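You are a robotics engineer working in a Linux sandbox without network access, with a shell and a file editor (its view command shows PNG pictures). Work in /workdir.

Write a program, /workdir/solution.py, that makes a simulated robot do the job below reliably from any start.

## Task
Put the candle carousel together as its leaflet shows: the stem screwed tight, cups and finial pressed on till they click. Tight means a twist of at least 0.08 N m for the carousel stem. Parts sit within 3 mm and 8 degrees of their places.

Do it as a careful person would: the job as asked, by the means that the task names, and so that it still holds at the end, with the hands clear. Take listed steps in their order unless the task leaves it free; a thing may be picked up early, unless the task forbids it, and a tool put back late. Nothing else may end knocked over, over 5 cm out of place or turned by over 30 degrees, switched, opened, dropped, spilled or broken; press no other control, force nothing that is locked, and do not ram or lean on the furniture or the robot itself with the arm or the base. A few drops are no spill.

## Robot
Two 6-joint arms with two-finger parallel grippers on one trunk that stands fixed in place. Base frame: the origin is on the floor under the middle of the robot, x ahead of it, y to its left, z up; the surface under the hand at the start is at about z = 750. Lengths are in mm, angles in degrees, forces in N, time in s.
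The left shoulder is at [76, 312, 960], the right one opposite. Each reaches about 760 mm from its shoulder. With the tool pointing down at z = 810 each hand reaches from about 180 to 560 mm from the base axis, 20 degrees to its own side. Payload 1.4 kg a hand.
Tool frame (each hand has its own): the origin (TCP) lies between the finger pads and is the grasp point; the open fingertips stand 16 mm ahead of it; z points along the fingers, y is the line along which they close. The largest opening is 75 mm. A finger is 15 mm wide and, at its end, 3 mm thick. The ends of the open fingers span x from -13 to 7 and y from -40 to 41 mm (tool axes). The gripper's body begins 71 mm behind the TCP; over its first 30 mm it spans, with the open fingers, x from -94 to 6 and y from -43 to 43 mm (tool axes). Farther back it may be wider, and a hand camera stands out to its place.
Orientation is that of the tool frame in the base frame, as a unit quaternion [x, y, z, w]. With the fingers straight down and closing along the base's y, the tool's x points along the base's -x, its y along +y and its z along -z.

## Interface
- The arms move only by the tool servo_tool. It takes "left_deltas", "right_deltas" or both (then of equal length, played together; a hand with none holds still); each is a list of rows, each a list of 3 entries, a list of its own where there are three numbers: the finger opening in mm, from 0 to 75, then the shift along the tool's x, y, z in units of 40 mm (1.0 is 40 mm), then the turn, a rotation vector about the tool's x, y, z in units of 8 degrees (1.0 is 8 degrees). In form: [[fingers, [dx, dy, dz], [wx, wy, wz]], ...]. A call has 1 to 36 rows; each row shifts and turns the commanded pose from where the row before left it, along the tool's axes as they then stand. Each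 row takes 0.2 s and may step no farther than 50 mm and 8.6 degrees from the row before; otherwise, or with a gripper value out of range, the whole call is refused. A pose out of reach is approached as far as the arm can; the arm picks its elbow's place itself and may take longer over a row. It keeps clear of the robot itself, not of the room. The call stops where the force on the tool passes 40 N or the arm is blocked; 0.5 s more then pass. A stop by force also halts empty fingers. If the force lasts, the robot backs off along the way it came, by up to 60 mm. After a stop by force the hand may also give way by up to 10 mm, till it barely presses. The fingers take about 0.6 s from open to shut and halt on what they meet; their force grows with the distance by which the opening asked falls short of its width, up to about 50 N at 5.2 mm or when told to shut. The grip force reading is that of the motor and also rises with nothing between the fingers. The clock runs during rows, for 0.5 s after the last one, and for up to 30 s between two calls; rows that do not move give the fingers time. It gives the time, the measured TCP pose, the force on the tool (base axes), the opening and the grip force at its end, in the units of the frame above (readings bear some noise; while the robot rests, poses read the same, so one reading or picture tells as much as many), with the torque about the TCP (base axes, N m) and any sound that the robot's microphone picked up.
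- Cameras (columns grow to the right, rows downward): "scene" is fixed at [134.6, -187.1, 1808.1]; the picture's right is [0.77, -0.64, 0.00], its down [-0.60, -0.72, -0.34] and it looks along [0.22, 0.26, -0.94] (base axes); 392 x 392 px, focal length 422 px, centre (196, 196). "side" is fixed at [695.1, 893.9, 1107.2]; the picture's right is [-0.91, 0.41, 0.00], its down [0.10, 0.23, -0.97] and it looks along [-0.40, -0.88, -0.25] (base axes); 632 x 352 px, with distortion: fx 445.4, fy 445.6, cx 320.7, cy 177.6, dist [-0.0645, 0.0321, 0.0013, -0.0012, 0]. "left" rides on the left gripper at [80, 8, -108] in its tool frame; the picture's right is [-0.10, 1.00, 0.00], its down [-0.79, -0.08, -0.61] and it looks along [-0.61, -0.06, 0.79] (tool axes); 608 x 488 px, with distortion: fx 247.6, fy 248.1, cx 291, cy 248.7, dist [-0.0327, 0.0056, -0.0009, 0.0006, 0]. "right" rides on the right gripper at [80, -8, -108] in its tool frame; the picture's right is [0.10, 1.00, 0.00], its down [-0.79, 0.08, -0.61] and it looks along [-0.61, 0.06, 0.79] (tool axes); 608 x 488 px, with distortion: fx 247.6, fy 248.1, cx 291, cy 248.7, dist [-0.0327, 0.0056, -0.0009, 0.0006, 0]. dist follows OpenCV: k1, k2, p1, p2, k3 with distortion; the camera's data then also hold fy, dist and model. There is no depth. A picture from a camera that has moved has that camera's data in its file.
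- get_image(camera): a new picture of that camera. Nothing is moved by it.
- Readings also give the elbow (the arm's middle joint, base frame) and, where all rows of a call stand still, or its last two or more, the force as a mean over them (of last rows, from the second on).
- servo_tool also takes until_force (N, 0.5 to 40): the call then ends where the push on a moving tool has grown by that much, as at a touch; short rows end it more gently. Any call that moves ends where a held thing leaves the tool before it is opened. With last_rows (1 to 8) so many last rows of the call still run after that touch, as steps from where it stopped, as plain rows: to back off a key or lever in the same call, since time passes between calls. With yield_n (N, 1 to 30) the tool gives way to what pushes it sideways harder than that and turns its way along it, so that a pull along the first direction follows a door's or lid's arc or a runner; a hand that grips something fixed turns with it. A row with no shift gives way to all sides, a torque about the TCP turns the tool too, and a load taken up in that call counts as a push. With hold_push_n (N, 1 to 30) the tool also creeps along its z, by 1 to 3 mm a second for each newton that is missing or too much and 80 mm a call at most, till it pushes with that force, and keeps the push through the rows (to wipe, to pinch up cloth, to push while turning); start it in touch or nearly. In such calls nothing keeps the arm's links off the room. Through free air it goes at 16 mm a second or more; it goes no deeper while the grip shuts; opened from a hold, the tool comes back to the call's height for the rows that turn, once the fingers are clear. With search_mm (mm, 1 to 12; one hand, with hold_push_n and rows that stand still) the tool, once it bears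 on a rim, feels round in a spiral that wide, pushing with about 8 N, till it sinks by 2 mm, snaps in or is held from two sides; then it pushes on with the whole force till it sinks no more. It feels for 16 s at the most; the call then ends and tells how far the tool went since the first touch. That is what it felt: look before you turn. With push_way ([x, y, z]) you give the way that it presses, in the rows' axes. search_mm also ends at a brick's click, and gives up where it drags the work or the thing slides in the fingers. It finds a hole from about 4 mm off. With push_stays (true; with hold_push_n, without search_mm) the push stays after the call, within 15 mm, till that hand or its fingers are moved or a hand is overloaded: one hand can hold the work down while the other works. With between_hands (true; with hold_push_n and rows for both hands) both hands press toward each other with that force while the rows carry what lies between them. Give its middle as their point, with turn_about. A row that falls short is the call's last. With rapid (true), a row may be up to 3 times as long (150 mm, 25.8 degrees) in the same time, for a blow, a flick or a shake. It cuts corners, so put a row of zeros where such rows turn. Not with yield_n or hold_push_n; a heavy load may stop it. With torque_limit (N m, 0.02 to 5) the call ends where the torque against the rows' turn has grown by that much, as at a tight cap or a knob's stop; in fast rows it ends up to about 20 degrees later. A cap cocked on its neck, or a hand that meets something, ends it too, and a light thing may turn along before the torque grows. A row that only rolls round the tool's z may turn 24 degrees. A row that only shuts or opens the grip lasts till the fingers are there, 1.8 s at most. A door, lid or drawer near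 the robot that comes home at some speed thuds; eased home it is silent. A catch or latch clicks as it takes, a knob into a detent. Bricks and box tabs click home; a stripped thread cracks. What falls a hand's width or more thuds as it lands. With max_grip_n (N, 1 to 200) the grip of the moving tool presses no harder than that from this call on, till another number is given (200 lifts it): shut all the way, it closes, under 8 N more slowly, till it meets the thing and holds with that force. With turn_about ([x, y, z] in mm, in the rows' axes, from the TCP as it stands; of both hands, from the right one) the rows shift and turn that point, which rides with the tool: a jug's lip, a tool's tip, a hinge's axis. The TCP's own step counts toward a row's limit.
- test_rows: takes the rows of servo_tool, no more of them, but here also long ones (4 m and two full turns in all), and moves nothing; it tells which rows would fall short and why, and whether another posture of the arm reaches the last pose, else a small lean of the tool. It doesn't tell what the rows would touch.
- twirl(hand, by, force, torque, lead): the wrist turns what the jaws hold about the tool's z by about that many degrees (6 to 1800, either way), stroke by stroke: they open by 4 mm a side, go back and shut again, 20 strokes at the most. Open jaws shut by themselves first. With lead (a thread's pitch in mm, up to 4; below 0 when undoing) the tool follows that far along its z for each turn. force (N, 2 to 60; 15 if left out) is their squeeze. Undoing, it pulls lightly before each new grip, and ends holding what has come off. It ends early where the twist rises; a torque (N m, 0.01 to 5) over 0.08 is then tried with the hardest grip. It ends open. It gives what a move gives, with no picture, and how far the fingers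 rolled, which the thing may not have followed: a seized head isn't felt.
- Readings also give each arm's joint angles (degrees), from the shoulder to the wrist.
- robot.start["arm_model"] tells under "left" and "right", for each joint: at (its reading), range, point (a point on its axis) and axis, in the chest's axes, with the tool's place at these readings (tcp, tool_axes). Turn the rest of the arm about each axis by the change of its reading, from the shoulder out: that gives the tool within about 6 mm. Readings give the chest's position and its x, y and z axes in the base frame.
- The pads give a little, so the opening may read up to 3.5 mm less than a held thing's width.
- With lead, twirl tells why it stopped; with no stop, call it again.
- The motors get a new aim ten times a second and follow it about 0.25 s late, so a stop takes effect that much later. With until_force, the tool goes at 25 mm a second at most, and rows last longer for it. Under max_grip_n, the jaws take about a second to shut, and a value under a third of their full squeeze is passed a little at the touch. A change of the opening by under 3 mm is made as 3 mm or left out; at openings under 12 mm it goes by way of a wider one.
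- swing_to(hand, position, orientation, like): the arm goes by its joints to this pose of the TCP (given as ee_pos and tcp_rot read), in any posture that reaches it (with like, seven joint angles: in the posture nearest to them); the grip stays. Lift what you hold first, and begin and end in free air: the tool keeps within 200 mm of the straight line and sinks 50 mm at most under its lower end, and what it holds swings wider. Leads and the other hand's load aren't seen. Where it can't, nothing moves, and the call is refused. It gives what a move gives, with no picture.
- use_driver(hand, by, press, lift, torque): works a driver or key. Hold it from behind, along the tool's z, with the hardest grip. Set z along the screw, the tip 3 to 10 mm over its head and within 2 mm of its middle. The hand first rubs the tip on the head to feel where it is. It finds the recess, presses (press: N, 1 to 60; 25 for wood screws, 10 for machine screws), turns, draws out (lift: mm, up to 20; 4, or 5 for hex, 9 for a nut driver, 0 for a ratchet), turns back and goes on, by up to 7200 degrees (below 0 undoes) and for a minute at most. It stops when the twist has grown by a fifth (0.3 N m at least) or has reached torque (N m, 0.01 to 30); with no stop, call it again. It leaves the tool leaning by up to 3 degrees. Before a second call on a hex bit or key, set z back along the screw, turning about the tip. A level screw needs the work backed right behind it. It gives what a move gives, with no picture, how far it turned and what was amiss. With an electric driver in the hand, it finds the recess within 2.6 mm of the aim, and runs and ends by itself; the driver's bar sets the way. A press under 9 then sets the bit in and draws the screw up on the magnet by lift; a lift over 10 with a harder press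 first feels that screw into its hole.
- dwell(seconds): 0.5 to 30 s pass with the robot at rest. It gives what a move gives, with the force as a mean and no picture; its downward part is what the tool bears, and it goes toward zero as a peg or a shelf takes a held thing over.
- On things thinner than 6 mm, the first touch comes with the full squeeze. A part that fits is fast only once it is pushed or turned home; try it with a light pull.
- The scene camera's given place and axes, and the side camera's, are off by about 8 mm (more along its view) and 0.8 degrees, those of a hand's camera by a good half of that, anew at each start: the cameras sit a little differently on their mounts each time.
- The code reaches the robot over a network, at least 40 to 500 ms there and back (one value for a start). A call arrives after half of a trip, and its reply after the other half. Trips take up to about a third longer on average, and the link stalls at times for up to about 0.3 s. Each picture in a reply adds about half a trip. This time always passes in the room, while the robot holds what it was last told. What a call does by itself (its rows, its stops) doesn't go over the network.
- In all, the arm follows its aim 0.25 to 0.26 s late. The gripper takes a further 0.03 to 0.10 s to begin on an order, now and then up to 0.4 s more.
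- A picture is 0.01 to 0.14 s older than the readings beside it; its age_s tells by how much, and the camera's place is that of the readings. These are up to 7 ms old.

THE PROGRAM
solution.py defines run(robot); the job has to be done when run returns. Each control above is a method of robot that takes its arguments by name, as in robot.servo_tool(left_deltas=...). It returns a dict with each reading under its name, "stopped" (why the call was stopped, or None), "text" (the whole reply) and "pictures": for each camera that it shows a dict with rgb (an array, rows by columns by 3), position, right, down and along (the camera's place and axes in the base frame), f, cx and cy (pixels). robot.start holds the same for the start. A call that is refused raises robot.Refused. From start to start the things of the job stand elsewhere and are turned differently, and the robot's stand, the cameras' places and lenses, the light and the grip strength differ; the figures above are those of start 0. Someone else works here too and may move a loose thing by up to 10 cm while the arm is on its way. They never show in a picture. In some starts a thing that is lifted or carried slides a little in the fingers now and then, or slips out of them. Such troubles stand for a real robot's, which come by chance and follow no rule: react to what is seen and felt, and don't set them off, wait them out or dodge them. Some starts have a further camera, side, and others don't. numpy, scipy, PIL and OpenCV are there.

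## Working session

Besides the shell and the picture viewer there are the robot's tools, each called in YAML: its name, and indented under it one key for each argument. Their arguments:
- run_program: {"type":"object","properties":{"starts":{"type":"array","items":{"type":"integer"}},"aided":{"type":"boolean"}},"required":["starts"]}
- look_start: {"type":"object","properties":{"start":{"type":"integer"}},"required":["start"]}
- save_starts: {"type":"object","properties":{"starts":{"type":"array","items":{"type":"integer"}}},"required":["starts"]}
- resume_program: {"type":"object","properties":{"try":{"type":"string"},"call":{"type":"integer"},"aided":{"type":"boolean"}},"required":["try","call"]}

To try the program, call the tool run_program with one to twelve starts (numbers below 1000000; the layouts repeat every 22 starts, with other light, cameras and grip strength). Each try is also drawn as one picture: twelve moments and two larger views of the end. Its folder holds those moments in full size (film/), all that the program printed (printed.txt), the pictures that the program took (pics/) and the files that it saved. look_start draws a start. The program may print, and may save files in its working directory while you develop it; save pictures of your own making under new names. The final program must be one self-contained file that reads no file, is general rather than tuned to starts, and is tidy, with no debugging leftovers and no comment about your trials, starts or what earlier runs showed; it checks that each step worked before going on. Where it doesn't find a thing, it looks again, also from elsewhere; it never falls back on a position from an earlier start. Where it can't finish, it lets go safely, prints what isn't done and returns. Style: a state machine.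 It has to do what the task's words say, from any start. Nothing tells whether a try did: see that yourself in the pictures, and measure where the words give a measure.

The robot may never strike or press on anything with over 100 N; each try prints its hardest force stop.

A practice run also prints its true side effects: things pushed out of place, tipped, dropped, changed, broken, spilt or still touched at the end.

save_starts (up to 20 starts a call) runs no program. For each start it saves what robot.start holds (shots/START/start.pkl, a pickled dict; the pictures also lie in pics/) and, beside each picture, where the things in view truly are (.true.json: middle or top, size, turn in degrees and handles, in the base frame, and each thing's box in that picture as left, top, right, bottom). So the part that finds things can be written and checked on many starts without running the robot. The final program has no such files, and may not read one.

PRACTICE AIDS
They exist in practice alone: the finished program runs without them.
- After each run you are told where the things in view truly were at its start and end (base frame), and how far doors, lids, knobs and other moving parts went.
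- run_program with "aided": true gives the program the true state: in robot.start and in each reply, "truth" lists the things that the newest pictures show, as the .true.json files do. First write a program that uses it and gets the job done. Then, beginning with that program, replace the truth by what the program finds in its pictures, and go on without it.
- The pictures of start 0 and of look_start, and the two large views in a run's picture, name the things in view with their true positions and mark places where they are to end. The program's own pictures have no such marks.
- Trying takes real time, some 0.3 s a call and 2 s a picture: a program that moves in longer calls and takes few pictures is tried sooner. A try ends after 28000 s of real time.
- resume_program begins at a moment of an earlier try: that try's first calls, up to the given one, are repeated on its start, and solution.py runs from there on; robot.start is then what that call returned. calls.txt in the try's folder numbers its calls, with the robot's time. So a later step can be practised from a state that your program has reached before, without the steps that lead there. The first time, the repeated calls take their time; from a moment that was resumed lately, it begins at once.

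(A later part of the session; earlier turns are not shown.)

```bash
cd /workdir; cat src/a_geom.py src/b_shapes.py src/c_vision.py
```

```text
"""Puts the candle carousel together as its leaflet shows.

Lengths are in mm, angles in degrees, poses are 4 x 4 matrices in the base frame.
"""
import collections
import functools
import itertools

import cv2
import numpy as np
from scipy.spatial import ConvexHull
from scipy.spatial.distance import cdist
from scipy.spatial.transform import Rotation

# ---------------------------------------------------------------- geometry

X, Y, Z = np.eye(3)


def unit(v):
    v = np.asarray(v, float)
    return v / np.maximum(np.linalg.norm(v, axis=-1, keepdims=True), 1e-12)


def length(v):
    return float(np.linalg.norm(v))


def turn(rotvec):
    return cv2.Rodrigues(np.radians(np.asarray(rotvec, float)))[0]


def rotvec(matrix):
    return Rotation.from_matrix(matrix).as_rotvec(degrees=True)


def pose(position=(0, 0, 0), axes=None):
    out = np.eye(4)
    out[:3, 3] = position
    if axes is not None:
        out[:3, :3] = axes
    return out


def inverse(a):
    return pose(-a[:3, :3].T @ a[:3, 3], a[:3, :3].T)


def apply(a, points):
    return np.asarray(points, float) @ a[:3, :3].T + a[:3, 3]


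def shifted(a, by):
    return pose(a[:3, 3] + by, a[:3, :3])


def nudged(a, twist):
    """The pose shifted by twist[:3] and turned about its own origin by twist[3:]."""
    return pose(a[:3, 3] + twist[:3], turn(twist[3:]) @ a[:3, :3])


def twist_between(a, b):
    return np.r_[b[:3, 3] - a[:3, 3], rotvec(b[:3, :3] @ a[:3, :3].T)]


def angle_between(a, b):
    return float(np.degrees(np.arccos(np.clip(unit(a) @ unit(b), -1, 1))))


def swing(a, b):
    """The least rotation that takes direction a to direction b."""
    normal = np.cross(a, b)
    if length(normal) < 1e-9:
        normal = np.cross(a, X if abs(unit(a)[0]) < 0.9 else Y)
    return turn(unit(normal) * angle_between(a, b))


def heading(degrees):
    return turn(Z * degrees) @ X


def bearing(v):
    return float(np.degrees(np.arctan2(v[1], v[0])))


def tool_axes(yaw, tilt):
    """Fingers down, camera behind them as seen along yaw, fingertips leaning forward by tilt."""
    return turn(Z * yaw) @ turn(-Y * tilt) @ np.diag([-1.0, 1.0, -1.0])


# ---------------------------------------------------------------- the kit

class Shape:
    """A turned part: (radius, height) corners from the foot up, about its own z."""

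    def __init__(self, name, colour, corners):
        self.name, self.colour = name, colour
        corners = np.array(corners, float)
        self.profile = np.vstack([[0, corners[0, 1]], corners, [0, corners[-1, 1]]])
        self.radius, self.height = self.profile.max(axis=0)
        self.size = np.linalg.norm(self.profile, axis=1).max()
        step = np.diff(self.profile, axis=0)
        self.normals = unit(np.c_[step[:, 1], -step[:, 0]])
        rising = step[:, 1] > 1e-6
        self.low, self.high = self.profile[:-1][rising], self.profile[1:][rising]

    def points(self):
        """Points spread over the surface."""
        rings = np.vstack([np.linspace(p, q, int(length(q - p) / 6) + 2)[1:]
                           for p, q in zip(self.profile[:-1], self.profile[1:])])
        return np.array([r * heading(a) + h * Z for r, h in rings
                         for a in np.linspace(0, 360, int(r * 1.1) + 3, endpoint=False)])

    def depth(self, eye, rays):
        """How far each ray from eye (own frame) goes till it meets the part; inf if it misses."""
        rise = np.where(np.abs(rays[:, 2:]) < 1e-9, 1e-9, rays[:, 2:])
        ends = (self.low[:, 1] - eye[2]) / rise, (self.high[:, 1] - eye[2]) / rise
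        near, far = np.maximum(np.minimum(*ends), 0), np.maximum(*ends)
        slope = (self.high[:, 0] - self.low[:, 0]) / (self.high[:, 1] - self.low[:, 1])
        r0, r1 = self.low[:, 0] + slope * (eye[2] - self.low[:, 1]), slope * rise
        a = (rays[:, :2] ** 2).sum(axis=1, keepdims=True) - r1 ** 2
        b = rays[:, :2] @ eye[:2, None] - r0 * r1
        c = eye[:2] @ eye[:2] - r0 ** 2
        closest = np.clip(-b / np.where(np.abs(a) < 1e-9, 1e-9, a), near, far)
        out = np.full(near.shape, np.inf)
        for t in (far, closest, near):
            out = np.where((a * t * t + 2 * b * t + c < 0) & (far > near), t, out)
        return out.min(axis=1)

    def outline(self, eye, spacing):
        """Points of the silhouette as seen from eye (own frame), and their outward normals."""
        away = max(length(eye[:2]), 1e-6)
        limbs, points, normals = [], [], []
        for p, q, n in zip(self.profile[:-1], self.profile[1:], self.normals):
            side = n[0] * p[0] - n[1] * (eye[2] - p[1])
            cosine = side / (n[0] * away) if n[0] > 1e-6 else np.sign(side)
            limbs.append(np.arccos(np.clip(cosine, -1, 1)))
            count = int(length(q - p) / spacing + 0.5)
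            if abs(cosine) < 1 and count:
                along = p + (q - p) * (np.arange(count)[:, None] + 0.5) / count
                points.append(np.c_[along, np.full(count, limbs[-1])])
                normals.append(np.tile(n, (count, 1)))
        for i, p in enumerate(self.profile[1:-1]):
            first, last = sorted(limbs[i:i + 2])
            count = int((last - first) * p[0] / spacing + 0.5)
            n, m = self.normals[i:i + 2]
            if count and n[0] * m[1] - n[1] * m[0] > 0:
                angles = first + (last - first) * (np.arange(count) + 0.5) / count
                points.append(np.c_[np.tile(p, (count, 1)), angles])
                across = unit(np.c_[np.full(count, p[1] - eye[2]), away * np.cos(angles) - p[0]])
                normals.append(across * np.sign(across @ (n + m))[:, None])
        if not points:
            return np.zeros((0, 3)), np.zeros((0, 3))
        points, normals = np.vstack(points), np.vstack(normals)
        angles = np.arctan2(eye[1], eye[0]) + np.r_[points[:, 2], -points[:, 2]]
        radial = np.c_[np.cos(angles), np.sin(angles)]
        points, normals = (np.c_[radial * v[:, :1], v[:, 1]]
                           for v in (np.tile(points, (2, 1)), np.tile(normals, (2, 1))))
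        free = np.isinf(self.depth(eye, unit(points + 0.7 * normals - eye)))
        return points[free], normals[free]


class Blades:
    """The vane wheel's eight flat blades; corners are (radius, half width) along one of them."""

    colour = 'brass'

    def __init__(self, corners, height, pitch):
        self.half = np.array(corners, float)
        self.radius = self.size = self.half[:, 0].max()
        self.frames = [pose(Z * height, turn(Z * 45 * i) @ turn(X * pitch)) for i in range(8)]
        self.rim = np.vstack([self.half * [1, -1], self.half[-2::-1]]) @ np.eye(2, 3)
        edge = np.vstack([np.linspace(p, q, int(length(q - p) / 7) + 2) for p, q in zip(self.rim[:-1], self.rim[1:])])
        self.points = np.vstack([apply(frame, edge) for frame in self.frames])

    def depth(self, eye, rays):
        nearest = np.full(len(rays), np.inf)
        for frame in self.frames:
            start, way = apply(inverse(frame), eye), rays @ frame[:3, :3]
            t = -start[2] / np.where(np.abs(way[:, 2]) < 1e-9, 1e-9, way[:, 2])
            x, y = (start[:2] + t[:, None] * way[:, :2]).T
            hit = (t > 0) & (np.abs(y) < np.interp(x, *self.half.T, left=0, right=0))
            nearest = np.where(hit, np.minimum(nearest, t), nearest)
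        return nearest

    def outline(self, eye, spacing):
        points, normals = [], []
        for frame in self.frames:
            rim = apply(frame, self.rim)
            for p, q in zip(rim[:-1], rim[1:]):
                count = int(length(q - p) / spacing / 1.5) + 1
                points.append(p + (q - p) * (np.arange(count)[:, None] + 0.5) / count)
                normals.append(unit(np.cross(q - p, eye - points[-1])) * np.sign((eye - p) @ frame[:3, 2]))
        points, normals = np.vstack(points), np.vstack(normals)
        free = np.isinf(self.depth(eye, unit(points + 0.7 * normals - eye)))
        return points[free], normals[free]


TABLE_Z, BOARD_Z, PLINTH_Z = 750.0, 766.0, 770.0
PLINTH = Shape('plinth', 'walnut', [(92, -20), (92, -3), (89, 0)])
SCREW = Shape('screw', 'pin', [(3.05, 0), (3.05, 8.4), (2.45, 9)])
STUD = Shape('stud', 'pin', [(2.9, 0), (2.9, 5.7), (2.3, 6.3)])
DOWEL = Shape('dowel', 'pin', [(2.85, 0), (2.85, 12), (2.25, 12.6)])
STEM = Shape('stem', 'brass', [(10.9, 0), (10.9, 12), (3.9, 20), (3.9, 96), (11.6, 96), (11.6, 111)])
NEEDLE = Shape('needle', 'steel', [(2, 111), (2, 140), (1, 141)])
CUP = Shape('cup', 'brass', [(9.5, 0), (9.5, 10), (16, 11), (16, 12), (10, 12), (10, 28)])
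TREE = Shape('tree', 'green', [(12.8, 0), (12.8, 24), (8.8, 32.5), (10.7, 32.5), (5.5, 44), (7.7, 44), (0.3, 58)])
CANDLE = Shape('candle', 'red', [(6.3, 0), (6.3, 55), (3, 60)])
WHEEL = Shape('vane wheel', 'brass', [(7, 0), (7, 21)])
BLADES = Blades([(7, 2.2), (49.4, 11), (53.3, 0)], 7, 22)
FINIAL = Shape('finial', 'red', [(7.8, 0), (7.8, 15.3), (0.9, 30)])
STUD_PLACES = [68 * heading(a) for a in (45, 135, 225, 315)]
DOWEL_PLACES = [70 * Y, -70 * Y]


# ---------------------------------------------------------------- the hand

class Fingers:
    """The two fingers' outline as the hand's camera sees it, in the tool frame."""

    colour, radius = 'dark', 10
    EDGE = np.array([(6.3, 19.2, -42), (6.5, 13.2, -28), (6.5, 7.4, -14.5), (6.3, 2.8, 13), (4.9, 2, 15.7),
                     (4.5, 0.4, 15), (-5.3, 0.3, 14.2), (-12, 0.1, 6.4), (-34, 1, -21), (-48.5, 2.2, -35.5)])

    def __init__(self, width):
        self.edges = [(self.EDGE + Y * width / 2) * [1, side, 1] for side in (1, -1)]

    def outline(self, eye, spacing):
        points, normals = [], []
        for side, edge in zip((1, -1), self.edges):
            for p, q in zip(edge[:-1], edge[1:]):
                count = max(int(length(q - p) / spacing), 2)
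                points.append(p + (q - p) * (np.arange(count)[:, None] + 0.5) / count)
                normals.append(side * unit(np.cross(q - p, eye - points[-1])))
        return np.vstack(points), np.vstack(normals)


def box(xs, ys, zs):
    return np.array(list(itertools.product(xs, ys, zs)), float)


class Hand:
    """The gripper at one opening as convex pieces in the tool frame, with the part that it carries."""

    FINGER = [[(6.4, 16, 0, 2.5), (-6, 15, 0, 2.5), (-12, 6.5, 0, 4), (6.5, -15, 0, 7.5), (-29, -15, 0.5, 7.5)],
              [(6.5, -15, 0, 7.5), (-29, -15, 0.5, 7.5), (6.5, -56, 0, 26), (-56, -43, 2, 21), (-70, -56, 3, 26)]]

    def __init__(self, side, width, load=None):
        pieces = [np.array([(x, sign * (width / 2 + y), z) for x, z, *ys in piece for y in ys])
                  for piece in self.FINGER for sign in (1, -1)]
        half, offset = max(45, width / 2 + 26), 8 if side == 'left' else -8
        pieces += [box((-96, 8), (-half, half), (-54, -101)), box((-78, -11), (-33, 33), (-101, -200)),
                   box((74, 116), (offset - 26, offset + 26), (-99, -144)), box((-15, 80), (-16, 16), (-114, -144))]
        self.faces, points = [], [] if load is None else [load]
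        for corners in pieces:
            hull = ConvexHull(corners)
            self.faces.append(np.unique(hull.equations.round(3), axis=0))
            for p, q in {tuple(sorted(pair)) for face in hull.simplices for pair in itertools.combinations(face, 2)}:
                points.append(np.linspace(corners[p], corners[q], int(length(corners[q] - corners[p]) / 12) + 2))
        self.points = np.unique(np.vstack(points).round(1), axis=0)
        if load is not None:
            ways = unit(np.delete(box((-1, 0, 1), (-1, 0, 1), (-1, 0, 1)), 13, axis=0))
            self.faces.append(np.c_[ways, -(load @ ways.T).max(axis=0)])
        self.planes = np.vstack(self.faces)
        self.firsts = np.cumsum([0] + [len(faces) for faces in self.faces[:-1]])

    def distance(self, points):
        """At least so far each point is from the hand; below zero inside it."""
        return np.maximum.reduceat(self.planes[:, :3] @ points.T + self.planes[:, 3:], self.firsts).min(axis=0)

    def hides(self, eye, points, margin):
        """Which points the gripper hides from eye."""
        hidden = np.zeros(len(points), bool)
        for f in self.faces[:8]:
            gap, rate = f[:, :3] @ eye + f[:, 3] - margin, (points - eye) @ f[:, :3].T
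            if gap.max() > 0:
                t = -gap / np.where(np.abs(rate) < 1e-9, 1e-9, rate)
                hidden |= np.where(rate < 0, t, 0).max(axis=1) < np.where(rate >= 0, t, 1).min(axis=1).clip(max=1)
        return hidden


@functools.lru_cache(maxsize=None)
def hand_at(side, width):
    return Hand(side, width)


# ---------------------------------------------------------------- seeing

def ramp(value, low, high):
    return np.clip((value - low) / (high - low), 0, 1)


def sample(image, uv):
    uv = uv.astype(np.float32).reshape(len(uv), -1, 2)
    return cv2.remap(image, uv, None, cv2.INTER_LINEAR, borderMode=cv2.BORDER_REPLICATE)


class Sight:
    """What a camera at some pose has in its picture; hands are (Hand, tool pose) pairs, its own first."""

    def __init__(self, picture, camera, hands=()):
        self.picture, self.camera = picture, camera
        self.hands = [(hand, inverse(tool) @ camera) for hand, tool in hands]
        self.focal = np.array([picture['f'], picture.get('fy', picture['f'])])
        self.centre = np.array([picture['cx'], picture['cy']])
        self.lens = np.array(picture.get('dist', np.zeros(5)), float)
        self.size = np.array(picture['rgb'].shape[1::-1])

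    @property
    def tool(self):
        return self.camera @ inverse(self.hands[0][1])

    def project(self, points):
        local = apply(inverse(self.camera), np.atleast_2d(points))
        x, y = np.clip(local[:, :2] / np.maximum(local[:, 2:], 1.0), -2.5, 2.5).T
        k1, k2, p1, p2, k3 = self.lens
        r2 = x * x + y * y
        scale = 1 + r2 * (k1 + r2 * (k2 + r2 * k3))
        bent = np.c_[x * scale + 2 * p1 * x * y + p2 * (r2 + 2 * x * x),
                     y * scale + p1 * (r2 + 2 * y * y) + 2 * p2 * x * y]
        return bent * self.focal + self.centre

    def rays(self, uv):
        bent = (np.atleast_2d(uv) - self.centre) / self.focal
        flat = cv2.undistortPoints(bent.reshape(-1, 1, 2), np.eye(3), self.lens).reshape(-1, 2)
        return unit(np.c_[flat, np.ones(len(flat))]) @ self.camera[:3, :3].T

    def on_level(self, uv, z):
        rays, eye = self.rays(uv), self.camera[:3, 3]
        return eye + rays * ((z - eye[2]) / np.minimum(rays[:, 2:], -1e-3))

    def shows(self, points, margin=1.0):
        """Which points are in the picture and not behind a hand."""
        uv = self.project(points)
        shown = ((uv > 4) & (uv < self.size - 5)).all(axis=1)
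        for hand, mount in self.hands:
            shown &= ~hand.hides(mount[:3, 3], apply(mount @ inverse(self.camera), points), margin)
        return shown

    def reaches(self, points, shapes):
        """Which points none of the shapes hides."""
        eye, free = self.camera[:3, 3], np.ones(len(points), bool)
        rays, ranges = unit(points - eye), np.linalg.norm(points - eye, axis=1)
        for shape, at in shapes:
            if np.linalg.norm(np.cross(rays, at[:3, 3] - eye), axis=1).min() < shape.size:
                free &= shape.depth(apply(inverse(at), eye), rays @ at[:3, :3]) > ranges - 3
        return free


class View(Sight):
    """One picture, and how much each of its pixels looks like each material."""

    def __init__(self, picture, camera, hands=()):
        super().__init__(picture, camera, hands)
        self.rgb = cv2.GaussianBlur(picture['rgb'].astype(np.float32), (0, 0), 0.6)
        log = np.log(self.rgb + 10)
        self.redness = log[..., 0] - log[..., 1]
        self.yellowness = log[..., 1] - log[..., 2] - 0.85 * self.redness
        self.maps = {}

    def material(self, colour):
        if colour not in self.maps:
            self.maps[colour] = self.classify(colour).astype(np.float32)
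        return self.maps[colour]

    def classify(self, colour):
        if colour == 'red':
            return ramp(-self.yellowness, 0.05, 0.45)
        if colour == 'green':
            return ramp(-self.redness, 0.0, 0.3)
        if colour == 'dark':
            return -np.log(self.rgb[..., 0] + 10) - self.redness
        if colour == 'shine':
            return ramp(self.rgb[..., 1], 170, 235)
        warm = ramp(self.redness, -0.1, 0.02)
        if colour == 'brass':
            return ramp(self.yellowness, 0.2, 0.6) * warm
        levels = np.clip(self.yellowness * 200 + 100, 0, 255).astype(np.uint8)
        around = (cv2.medianBlur(levels, 41) - 100.0) / 200
        return ramp(self.yellowness - around, 0.0, 0.22) * warm

    def edges(self, uv, across, colour, reach):
        """For each outline point, how far outward the part's edge lies and how clear it is."""
        steps = np.arange(-reach - 2.5, reach + 2.6, 0.5)
        line = uv[:, None] + steps[None, :, None] * across[:, None]
        rgb = sample(self.rgb, line)
        own = sample(self.material(colour), line)
        window = lambda v, k: v[:, 5 + k:len(steps) - 5 + k]
        inner = lambda v: (window(v, -2) + window(v, -3) + window(v, -4)) / 3
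        outer = lambda v: (window(v, 2) + window(v, 3) + window(v, 4)) / 3
        slopes = [np.linalg.norm(window(rgb, k + 1) - window(rgb, k - 1), axis=2) for k in (-1, 0, 1)]
        fall = np.full_like(slopes[1], 0.25) if colour == 'steel' else inner(own) - outer(own)
        if colour in ('brass', 'pin'):
            shine = sample(self.material('shine'), line)
            fall += 0.6 * np.maximum(inner(shine) - outer(shine), 0) * (1 - outer(own))
        clear = np.clip(fall, 0, 0.6) / 0.6 * ramp(slopes[1], 3, 20)
        clear *= (slopes[1] >= slopes[0]) & (slopes[1] > slopes[2])
        offsets = steps[5:-5]
        best = np.arange(len(uv)), np.argmax(clear * np.exp(-(offsets / reach) ** 2), axis=1)
        before, peak, after = (s[best] for s in slopes)
        fine = 0.25 * (after - before) / np.maximum(2 * peak - before - after, 1e-6)
        return offsets[best[1]] + np.clip(fine, -0.25, 0.25), clear[best]

    def outline(self, shape, at, others=()):
        """The shape's outline points that nothing hides: place, normal, pixel, pixel normal, scale."""
        eye = self.camera[:3, 3]
        own_eye = apply(inverse(at), eye)
        spacing = length(own_eye) / self.focal[0] * np.clip(shape.radius / 4, 1.2, 2.5)
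        points, normals = shape.outline(own_eye, spacing)
        points, normals = apply(at, points), normals @ at[:3, :3].T
        uv = self.project(points)
        keep = self.shows(points)
        for other, other_at in others:
            if keep.any() and other_at is not at:
                back = inverse(other_at)
                rays = unit(points + 0.7 * normals - eye) @ back[:3, :3].T
                ahead = np.inf if other.colour == shape.colour else np.linalg.norm(points - eye, axis=1) - 3
                keep &= other.depth(apply(back, eye), rays) >= ahead
        points, normals, uv = points[keep], normals[keep], uv[keep]
        if not len(uv):
            return None
        tangent = unit(self.project(points + 0.1 * unit(np.cross(normals, points - eye))) - uv)
        across = np.c_[tangent[:, 1], -tangent[:, 0]]
        scale = ((self.project(points + 0.1 * normals) - uv) * across).sum(axis=1) / 0.1
        return points, normals, uv, across * np.sign(scale)[:, None], np.abs(scale)


class Fit:
    """The pose of a rigid group of shapes that best matches their outlines in some views.

    spread is how far the start pose may be off: three shifts and three turns along `axes`.
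    """

    def __init__(self, views, members, start, spread, axes=None, others=(), reaches=(9, 6, 4, 3, 2, 2)):
        frame = np.kron(np.eye(2), np.eye(3) if axes is None else axes)
        prior = frame @ np.diag(np.asarray(spread, float) ** -2) @ frame.T
        self.pose = start
        for reach in reaches:
            rows, offsets, clear = self.measure(views, members, others, reach)
            drift, step = twist_between(start, self.pose), np.zeros(6)
            for _ in range(4):
                weights = clear / (1 + ((offsets - rows @ step) / (0.3 * reach)) ** 2) / (0.5 * reach) ** 2
                self.seen = rows.T @ (rows * weights[:, None])
                step = np.linalg.solve(self.seen + prior, rows.T @ (weights * offsets) - prior @ drift)
            self.pose = nudged(self.pose, step)
        self.cover = np.linalg.inv(self.seen + prior)
        self.count = len(clear)
        self.hits = (clear > 0.25) & (np.abs(offsets - rows @ step) < 1.0)
        self.match = float(self.hits.mean()) if self.count else 0.0

    def measure(self, views, members, others, reach):
        placed = [(shape, self.pose @ local) for shape, local in members]
        rows, offsets, clear, self.owner = [np.zeros((0, 6))], [[]], [[]], []
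        for view, (index, (shape, at)) in itertools.product(views, enumerate(placed)):
            found = view.outline(shape, at, placed + list(others))
            if found is not None:
                points, normals, uv, across, scale = found
                arm = np.radians(np.cross(points - self.pose[:3, 3], normals))
                rows.append(np.c_[normals, arm] * scale[:, None])
                offset, clearness = view.edges(uv, across, shape.colour, reach)
                offsets.append(offset)
                clear.append(clearness)
                self.owner += [index] * len(uv)
        self.owner = np.array(self.owner, int)
        return np.vstack(rows), np.concatenate(offsets), np.concatenate(clear)


BARE_PLINTH = ([(SCREW, pose())] + [(STUD, pose(p)) for p in STUD_PLACES]
               + [(DOWEL, pose(p)) for p in DOWEL_PLACES])


def find_plinth(view):
    """The bare plinth, known by the pattern of its seven pins, or None."""
    blobs = cv2.GaussianBlur(view.material('pin'), (0, 0), 1.5) - cv2.GaussianBlur(view.material('pin'), (0, 0), 5)
    v, u = np.nonzero((blobs >= cv2.dilate(blobs, np.ones((9, 9)))) & (blobs > 0.1))
    if len(u) < 5:
        return None
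    spots = view.on_level(np.c_[u, v].astype(float), PLINTH_Z + 4)
    spots = spots[view.shows(spots) & (np.linalg.norm(spots[:, :2], axis=1) < 800), :2]
    pins = np.array([local[:3, 3] for _, local in BARE_PLINTH])
    guesses = []
    for middle, stud in itertools.permutations(spots, 2):
        if abs(length(stud - middle) - length(pins[1])) < 9:
            guess = pose(np.r_[middle, PLINTH_Z], turn(Z * (bearing(stud - middle) - bearing(pins[1]))))
            gaps = np.linalg.norm(apply(guess, pins)[:, None, :2] - spots, axis=2).min(axis=1)
            crowd = (np.linalg.norm(spots - middle, axis=1) < 80).sum()
            guesses.append((np.exp(-(gaps / 9) ** 2).sum() - 0.2 * max(crowd - 7, 0), guess))
    guesses.sort(key=lambda g: -g[0])
    fits = [Fit([view], BARE_PLINTH, guess, [20, 20, 12, 3, 3, 10]) for _, guess in guesses[:4]]
    best = max(fits, key=lambda f: f.hits.sum(), default=None)
    return best if best and best.match > 0.45 and len(set(best.owner[best.hits])) >= 6 else None
```

```bash
cd /workdir; cat src/d_arm.py src/e_calib.py
```

```text
# ---------------------------------------------------------------- the arms

class Trouble(Exception):
    """A step did not go as planned."""


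class Chain:
    """The six joints of an arm: a turret, three pitch joints, a wrist yaw and a roll."""

    def __init__(self, model, chest):
        real = [i for i, axis in enumerate(model['axis']) if length(axis) > 0.5]
        self.real = real
        self.rest, self.range = np.array(model['at'])[real], np.array(model['range'])[real]
        self.origins, self.axes = np.array(model['point'])[real] + chest, unit(np.array(model['axis'])[real])
        self.tool = pose(np.array(model['tcp']) + chest, turn(rotvec(np.array(model['tool_axes']).T)))
        square = self.rest + np.array([0, 0, 0, 0, 90 - self.rest[4], 0])
        self.tool, self.origins, self.axes = self.links(square)
        self.rest = square
        self.plane = np.c_[unit(np.cross(self.axes[1], Z)), Z]
        wrist = self.origins[5] + self.axes[5] * ((self.origins[4] - self.origins[5]) @ self.axes[5])
        self.wrist = apply(inverse(self.tool), wrist)
        self.wrist_axes = np.c_[self.axes[1], self.axes[4], np.cross(self.axes[1], self.axes[4])]
        self.bones = np.diff(np.vstack([self.origins[:4], wrist]), axis=0) @ self.plane @ [1, 1j]

    def links(self, joints):
        """The tool's pose, and a point and the direction of each joint's axis."""
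        moved, origins, axes = np.eye(4), [], []
        for origin, axis, angle in zip(self.origins, self.axes, joints - self.rest):
            origins.append(apply(moved, origin))
            axes.append(moved[:3, :3] @ axis)
            about = turn(axis * angle)
            moved = moved @ pose(origin - about @ origin, about)
        return moved @ self.tool, np.array(origins), np.array(axes)

    def forward(self, joints):
        return self.links(joints)[0]

    def refine(self, joints, tool):
        """The joint angles that agree best with rounded readings of both the joints and the tool."""
        at, origins, axes = self.links(joints)
        rates = np.c_[np.radians(np.cross(axes, at[:3, 3] - origins)), axes]
        return joints + np.linalg.solve(rates @ rates.T + np.eye(6), rates @ twist_between(at, tool))

    def load(self, joints):
        """The lever of the hand's weight about each joint, in units of 100 mm."""
        tool, origins, axes = self.links(joints)
        return (np.cross(apply(tool, [-40, 0, -120]) - origins, -Z) * axes).sum(axis=1) / 100

    def solve(self, goals):
        """The joint angles for poses of the tool, elbow up; nan where one is too far."""
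        axes = goals[..., :3, :3]
        wrist = axes @ self.wrist + goals[..., :3, 3] - self.origins[0]
        turret = np.arctan2(wrist[..., 1], wrist[..., 0]) - np.radians(bearing(self.plane[:, 0]))
        back = Rotation.from_rotvec(-turret[..., None] * Z).as_matrix()
        m = self.wrist_axes.T @ back @ axes @ self.tool[:3, :3].T @ self.wrist_axes
        pitch, yaw = np.arctan2(-m[..., 1, 2], m[..., 2, 2]), np.arcsin(np.clip(m[..., 0, 2], -1, 1))
        roll = np.arctan2(-m[..., 0, 1], m[..., 0, 0]) * np.sign(self.wrist_axes[:, 2] @ self.axes[5])
        shoulder, upper, fore, cuff = self.bones
        span = (back @ wrist[..., None])[..., 0] @ self.plane @ [1, 1j] - shoulder - cuff * np.exp(-1j * pitch)
        cosine = (abs(span) ** 2 + abs(upper) ** 2 - abs(fore) ** 2) / (2 * abs(span) * abs(upper))
        raised = span / abs(span) * abs(upper) * np.exp(1j * np.arccos(np.clip(cosine, -1, 1)))
        lift, bend = np.angle(upper / raised), np.angle(fore / (span - raised))
        turns = np.stack([turret * self.axes[0, 2], lift, bend - lift, pitch - bend, yaw, roll], axis=-1)
        middle = self.range.mean(axis=1)
        joints = (self.rest + np.degrees(turns) - middle + 180) % 360 - 180 + middle
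        return np.where(np.abs(cosine)[..., None] < 1, joints, np.nan)

    def margin(self, joints):
        """Degrees left before the nearest joint limit or the stretched elbow."""
        elbow = joints[..., 2] - self.rest[2] + np.degrees(np.angle(self.bones[1] / self.bones[2]))
        limits = np.minimum(joints - self.range[:, 0], self.range[:, 1] - joints).min(axis=-1)
        return np.nan_to_num(np.minimum(limits, (elbow - 14) / 2), nan=-99)

    def limb(self, joints):
        """Points along the middle of the arm, from the wrist to above the elbow."""
        origins = self.links(joints)[1]
        return np.vstack([np.linspace(origins[4], origins[3], 3), np.linspace(origins[3], origins[2], 8)[1:]])


class Errors:
    """How an arm's readings differ from the truth: joint offsets, sag and the camera's mount."""

    MEAN = np.r_[np.zeros(6), 0, 0.12, 0, 0.3, 0.1, 0, np.zeros(6)]
    SPREAD = np.r_[1.0, 1.2, 1.2, 1.6, 1.6, 1.6, 0.01, 0.12, 0.15, 0.3, 0.2, 0.01, 4, 3, 4, 0.35, 0.35, 0.35]
    PLAY = np.array([0.19, 0, 0, 0, 0.09, 0.09])

    def __init__(self, chain, mount):
        self.chain, self.mount, self.values = chain, mount, self.MEAN.copy()

    def bend(self, joints, values):
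        return values[:6] + values[6:12] * self.chain.load(joints)

    def tool(self, joints, values=None):
        return self.chain.forward(joints + self.bend(joints, self.values if values is None else values))

    def camera(self, joints, values=None):
        return self.tool(joints, values) @ nudged(self.mount, (self.values if values is None else values)[12:])

    def joints(self, tool):
        true = self.chain.solve(tool)
        return true if np.isnan(true).any() else true - self.bend(true - self.values[:6], self.values)


class Drag:
    """Learns how far each joint's command has to lead it, against friction and against weight."""

    MEAN = np.array([[0.4, 0, 0], [1.2, 0, -0.05], [1.1, 0, -0.1], [0.95, 0, -1.2], [0.75, 0, -0.8], [0.75, 0, 0]])
    SPREAD = np.array([[0.1, 0.05, 0], [0.3, 0.3, 0.1], [0.3, 0.3, 0.1], [0.25, 0.2, 0.6], [0.2, 0.1, 0.6], [0.2, 0.1, 0]])

    def __init__(self, chain):
        self.chain, self.values = chain, self.MEAN.copy()
        self.covers = [np.diag(spread ** 2) for spread in self.SPREAD]

    def terms(self, joints, way):
        return np.c_[way * np.ones(6), np.ones(6), self.chain.load(joints)]

    def lead(self, joints, way):
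        return (self.terms(joints, way) * self.values).sum(axis=1)

    def learn(self, joints, way, misses):
        misses, terms = np.clip(misses, -0.6, 0.6), self.terms(joints, way)
        for j in np.flatnonzero(np.abs(way) > 0.99):
            cover = self.covers[j] + np.diag((self.MEAN[j, 0] * np.array([0.04, 0.06, 0])) ** 2)
            gain = cover @ terms[j] / (terms[j] @ cover @ terms[j] + (0.2 * self.MEAN[j, 0]) ** 2)
            self.values[j] += gain * misses[j]
            self.covers[j] = cover - np.outer(gain, terms[j] @ cover)


def pose_of_camera(picture):
    axes = np.array([picture['right'], picture['down'], picture['along']]).T
    return pose(picture['position'], turn(rotvec(axes)))


class Arm:
    """Moves one hand in true coordinates, and makes up for the friction and give of its joints."""

    STIFFNESS = np.array([1.4, 1.4, 1.4, 0.175, 0.175, 0.175])

    def __init__(self, robot, side):
        self.robot, self.side, self.partner, self.opening, self.weight = robot, side, None, 75.0, 0.0
        self.chain = Chain(robot.start['arm_model'][side], np.array(robot.start['chest position']))
        self.links = np.array(robot.start[side + '_joint angles'])[self.chain.real]
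        self.read(robot.start)
        self.command, self.aimed, self.drag = self.measured, self.joints, Drag(self.chain)
        self.kick, self.lens, self.laden = np.full((6, 2), 1.5), robot.start['pictures'][side], None
        self.errors = Errors(self.chain, inverse(self.measured) @ pose_of_camera(robot.start['pictures'][side]))

    def read(self, reply, own=True):
        self.reply, self.width = reply, reply[self.side + '_width']
        measured = pose(reply[self.side + '_ee_pos'], Rotation.from_quat(reply[self.side + '_tcp_rot']).as_matrix())
        self.joints = self.chain.refine(np.array(reply[self.side + '_joint angles'])[self.chain.real], measured)
        self.measured = self.chain.forward(self.joints)
        self.links = np.clip(self.links, self.joints - Errors.PLAY, self.joints + Errors.PLAY)
        if own and 'commanded pose is now the measured' in reply['text']:
            self.command, self.aimed = self.measured, self.joints
        return reply

    @property
    def tool(self):
        return self.errors.tool(self.links)

    @property
    def camera(self):
        return self.errors.camera(self.links)

    @property
    def hand(self):
        return hand_at(self.side, round(self.width))

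    @property
    def body(self):
        """The hand, with the part that it carries."""
        return self.laden or self.hand

    def raised(self, joints, height, folded=0):
        """The posture drawn in toward the shoulder by a share, then lifted by it to a height."""
        joints = joints + folded * np.r_[0, np.array([0, 100, 50]) - joints[1:4], 0, 0]
        while self.chain.forward(joints)[2, 3] < height and joints[1] > -60:
            joints = joints - np.eye(6)[1]
        return joints

    def look(self):
        picture = self.robot.get_image(camera=self.side)['pictures'][self.side]
        return View(picture, self.camera, [(arm.hand, arm.tool) for arm in (self, self.partner)])

    def regain(self):
        """Makes the present pose the commanded one, after the command was lost track of."""
        here, joints = self.measured, self.joints
        self.read(self.robot.swing_to(hand=self.side, position=list(here[:3, 3]),
                                      orientation=list(Rotation.from_matrix(here[:3, :3]).as_quat())))
        self.command, self.aimed = here, joints

    def aim(self, aims, pause=1, **options):
        """Leads the command through these joint angles, in rows that are short enough."""
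        path = [self.aimed]
        for goal in np.clip(aims, self.chain.range[:, 0] + 0.7, self.chain.range[:, 1] - 0.7):
            start = path[-1]
            change = twist_between(self.chain.forward(start), self.chain.forward(goal))
            count = int(max(length(change[:3]) / 44, length(change[3:]) / 7.8) + 1)
            path += [start + (goal - start) * (i + 1) / count for i in range(count)]
        path = path[1:] + path[-1:] * pause
        for first in range(0, len(path), 36):
            rows = []
            for joints in path[first:first + 36]:
                goal = self.chain.forward(joints)
                step = inverse(self.command) @ goal
                rows.append([self.opening, list(step[:3, 3] / 40), list(rotvec(step[:3, :3]) / 8)])
                self.command, self.aimed = goal, joints
            reply = self.read(self.robot.servo_tool(**{self.side + '_deltas': rows}, **options))
            self.partner.read(reply, own=False)
            if 'out of reach' in reply['text']:
                self.regain()
                raise Trouble('the ' + self.side + ' arm fell short')
            if reply['stopped']:
                raise Trouble(reply['stopped'])
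        return self.reply

    def steer(self, waypoints, stride=30, free=True, **options):
        """Leads the joints through waypoints against their friction, and lets them rest at the end."""
        path, last = [], self.links
        for joints in waypoints:
            shift = length(self.chain.forward(joints)[:3, 3] - self.chain.forward(last)[:3, 3])
            count = int(max(shift / stride, np.abs(joints - last).sum() / 7) + 1)
            path += [last + (joints - last) * (i + 1) / count for i in range(count)]
            last = joints
        aims, last, slack, way = [], self.links, self.joints - self.links, np.zeros(6)
        for joints in path:
            share = np.clip((joints - last) / 0.03, -1, 1)
            way, slack = way * (1 - np.abs(share)) + share, slack * (1 - np.abs(share)) + share * Errors.PLAY
            aims.append(joints + slack + self.lead(joints, way))
            last = joints
        reply = self.aim(aims + aims[-1:] * 3 + [last + slack + self.lead(last, 0)], **options)
        if free:
            self.drag.learn(self.joints, way, aims[-1] - self.joints - self.lead(self.joints, way))
        return reply

    def line(self, start, goal, step=20):
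        """Joint angles along the straight way between two true poses."""
        change = twist_between(start, goal)
        count = int(max(length(change[:3]) / step, length(change[3:]) / 5) + 1)
        return [self.errors.joints(nudged(start, change * (i + 1) / count)) for i in range(count)]

    def slide(self, goal, step=20, **options):
        return self.steer(self.line(self.tool, goal, step), **options)

    def rates(self, point, joints=None):
        """How far a point of the tool frame moves for one degree of each joint."""
        tool, origins, axes = self.chain.links(self.links if joints is None else joints)
        return np.radians(np.cross(axes, apply(tool, point) - origins))

    def strain(self, point, force, joints=None):
        """How far each joint's command has to lead for a point of the tool frame to exert force."""
        return np.degrees(self.rates(point, joints)) @ force / 1000 / self.STIFFNESS

    def lead(self, joints, way):
        return self.drag.lead(joints, way) + self.strain(np.zeros(3), Z * self.weight, joints)

    def relax(self):
        """Lets each joint's command rest where the joint stands."""
        return self.aim([self.joints + self.lead(self.joints, 0)], pause=2)

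    def step(self, changes, **options):
        """Turns some joints by small angles, {joint: degrees}, and leaves the others as they are."""
        return self.steer([self.links + [changes.get(j, 0) for j in range(6)]], stride=4, **options)

    def tap(self, changes):
        """Like step, but by a short pulse, which moves a sticking joint in finer steps."""
        before, rest = self.links, self.joints + self.lead(self.joints, 0)
        angles = np.array([changes.get(j, 0) for j in range(6)])
        way, sides = np.sign(angles), (np.arange(6), (angles > 0).astype(int))
        slack = np.abs(self.links + way * Errors.PLAY - self.joints)
        pulse = self.drag.values[:, 0] * self.kick[sides] + 2.5 * (np.abs(angles) + slack)
        self.aim([rest + way * pulse, rest], pause=0)
        self.kick[sides] += np.abs(way) * np.clip(1.5 * way * (angles - self.links + before), -0.3, 0.3)

    def trim(self, point, goal, tolerance=0.5, tries=14):
        """Turns the wrist till the shoulder alone would lower a point of the tool frame onto goal."""
        for left in range(tries, -1, -1):
            rates, miss = self.rates(point), goal - apply(self.tool, point)
            level = lambda v: (v - rates[1] * v[2] / rates[1, 2])[:2]
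            wrist = np.array([level(rates[3]), level(rates[4])])
            if length(level(miss)) < tolerance or not left:
                return length(level(miss))
            need = np.linalg.solve(wrist @ wrist.T + 0.1 * np.eye(2), wrist @ level(miss))
            changes = {joint: angle for joint, angle, rate in zip((3, 4), need, wrist)
                       if abs(angle) * length(rate) > 0.6 * tolerance}
            (self.step if np.abs(need).max() > 0.7 else self.tap)(changes)

    def lower(self, point, by, **options):
        """Lowers a point of the tool frame by the shoulder alone."""
        return self.step({1: -by / self.rates(point)[1, 2]}, **options)

    def settle(self, point, goal, tolerance=1.0):
        """Brings a point of the tool frame down onto goal from a little above it."""
        self.trim(point, goal, tolerance)
        for _ in range(8):
            above = apply(self.tool, point)[2] - goal[2]
            if above > 9:
                self.lower(point, above - 4)
            elif abs(above) > tolerance:
                self.tap({1: -np.clip(above, -3, 3) / self.rates(point)[1, 2]})
            elif self.trim(point, goal, tolerance, 0) > tolerance:
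                self.trim(point, goal, tolerance, 4)
            else:
                break
        return length(apply(self.tool, point) - goal)

    def push(self, point, force, **options):
        """Presses with a point of the tool frame, which stays where it is, with this force."""
        lead = self.strain(point, force)
        lead += self.lead(self.joints, np.clip(lead / self.drag.values[:, 0], -1, 1) * [0, 1, 0, 0, 0, 0])
        return self.aim(np.linspace(self.aimed, self.joints + lead, 4)[1:], pause=2, **options)

    def grip(self, opening, **options):
        self.opening = float(opening)
        return self.aim([self.aimed], pause=2, **options)


# ---------------------------------------------------------------- calibration

class Calibration:
    """A Kalman filter over both arms' errors and the pose of the plinth."""

    NOISE = np.array([0.3, 0.3, 0.3, 0.15, 0.15, 0.1])

    def __init__(self, arms):
        self.slots = {arm.side: slice(18 * i, 18 * i + 18) for i, arm in enumerate(arms)}
        self.arms, self.plinth = arms, None
        self.cover = np.diag(np.r_[Errors.SPREAD, Errors.SPREAD, 0, 0, 0.4, 0.05, 0.05, 0] ** 2)

    def loosen_plinth(self, shift, yaw):
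        self.cover[[36, 37, 41], [36, 37, 41]] += np.array([shift, shift, yaw], float) ** 2

    def see_fingers(self, arm, views):
        """Learns the camera's mount from the open fingers in some of its pictures."""
        mount = nudged(arm.errors.mount, arm.errors.values[12:])
        views = [View(view.picture, mount) for view in views]
        fit = Fit(views, [(Fingers(75), pose())], pose(), [8, 8, 8, 0.6, 0.6, 0.6], reaches=(16, 12, 8, 5, 3, 2, 2))
        if fit.match > 0.6:
            seen = inverse(mount) @ fit.pose
            self.update(arm, fit.seen / len(views), 1.5 * self.NOISE,
                        lambda values, _: twist_between(pose(), nudged(arm.errors.mount, values[12:]) @ seen))
        return fit.match > 0.6

    def see_plinth(self, arm, view, fit):
        """Learns from a fit of the plinth in the picture that the arm has just taken."""
        if self.plinth is None:
            self.plinth = pose(np.r_[fit.pose[:2, 3], PLINTH_Z], turn(Z * bearing(fit.pose[:3, 0])))
            self.loosen_plinth(50, 20)
        slot = self.slots[arm.side]
        self.cover[slot, slot][:6, :6] += 0.03 ** 2 * np.eye(6)
        seen = inverse(view.camera) @ fit.pose
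        self.update(arm, fit.seen, self.NOISE,
                    lambda values, plinth: twist_between(plinth, arm.errors.camera(arm.links, values) @ seen))
        view.camera = arm.camera

    def update(self, arm, information, noise, mismatch):
        slot, change = self.slots[arm.side], np.zeros(42)
        plinth = pose() if self.plinth is None else self.plinth
        noise = np.linalg.inv(information / 4 + 1e-4 * np.eye(6)) + np.diag(noise ** 2)
        miss = lambda d: mismatch(arm.errors.values + d[slot], nudged(plinth, d[36:]))
        for _ in range(3):
            now, rates = miss(change), np.zeros((6, 42))
            for i in [*range(slot.start, slot.stop), *range(36, 42)]:
                rates[:, i] = (miss(change + 0.01 * np.eye(42)[i]) - now) / 0.01
            gain = self.cover @ rates.T @ np.linalg.inv(rates @ self.cover @ rates.T + noise)
            change = gain @ (rates @ change - now)
        keep = np.eye(42) - gain @ rates
        self.cover = keep @ self.cover @ keep.T + gain @ noise @ gain.T
        for each in self.arms:
            each.errors.values = each.errors.values + change[self.slots[each.side]]
        if self.plinth is not None:
            self.plinth = nudged(self.plinth, change[36:])
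```

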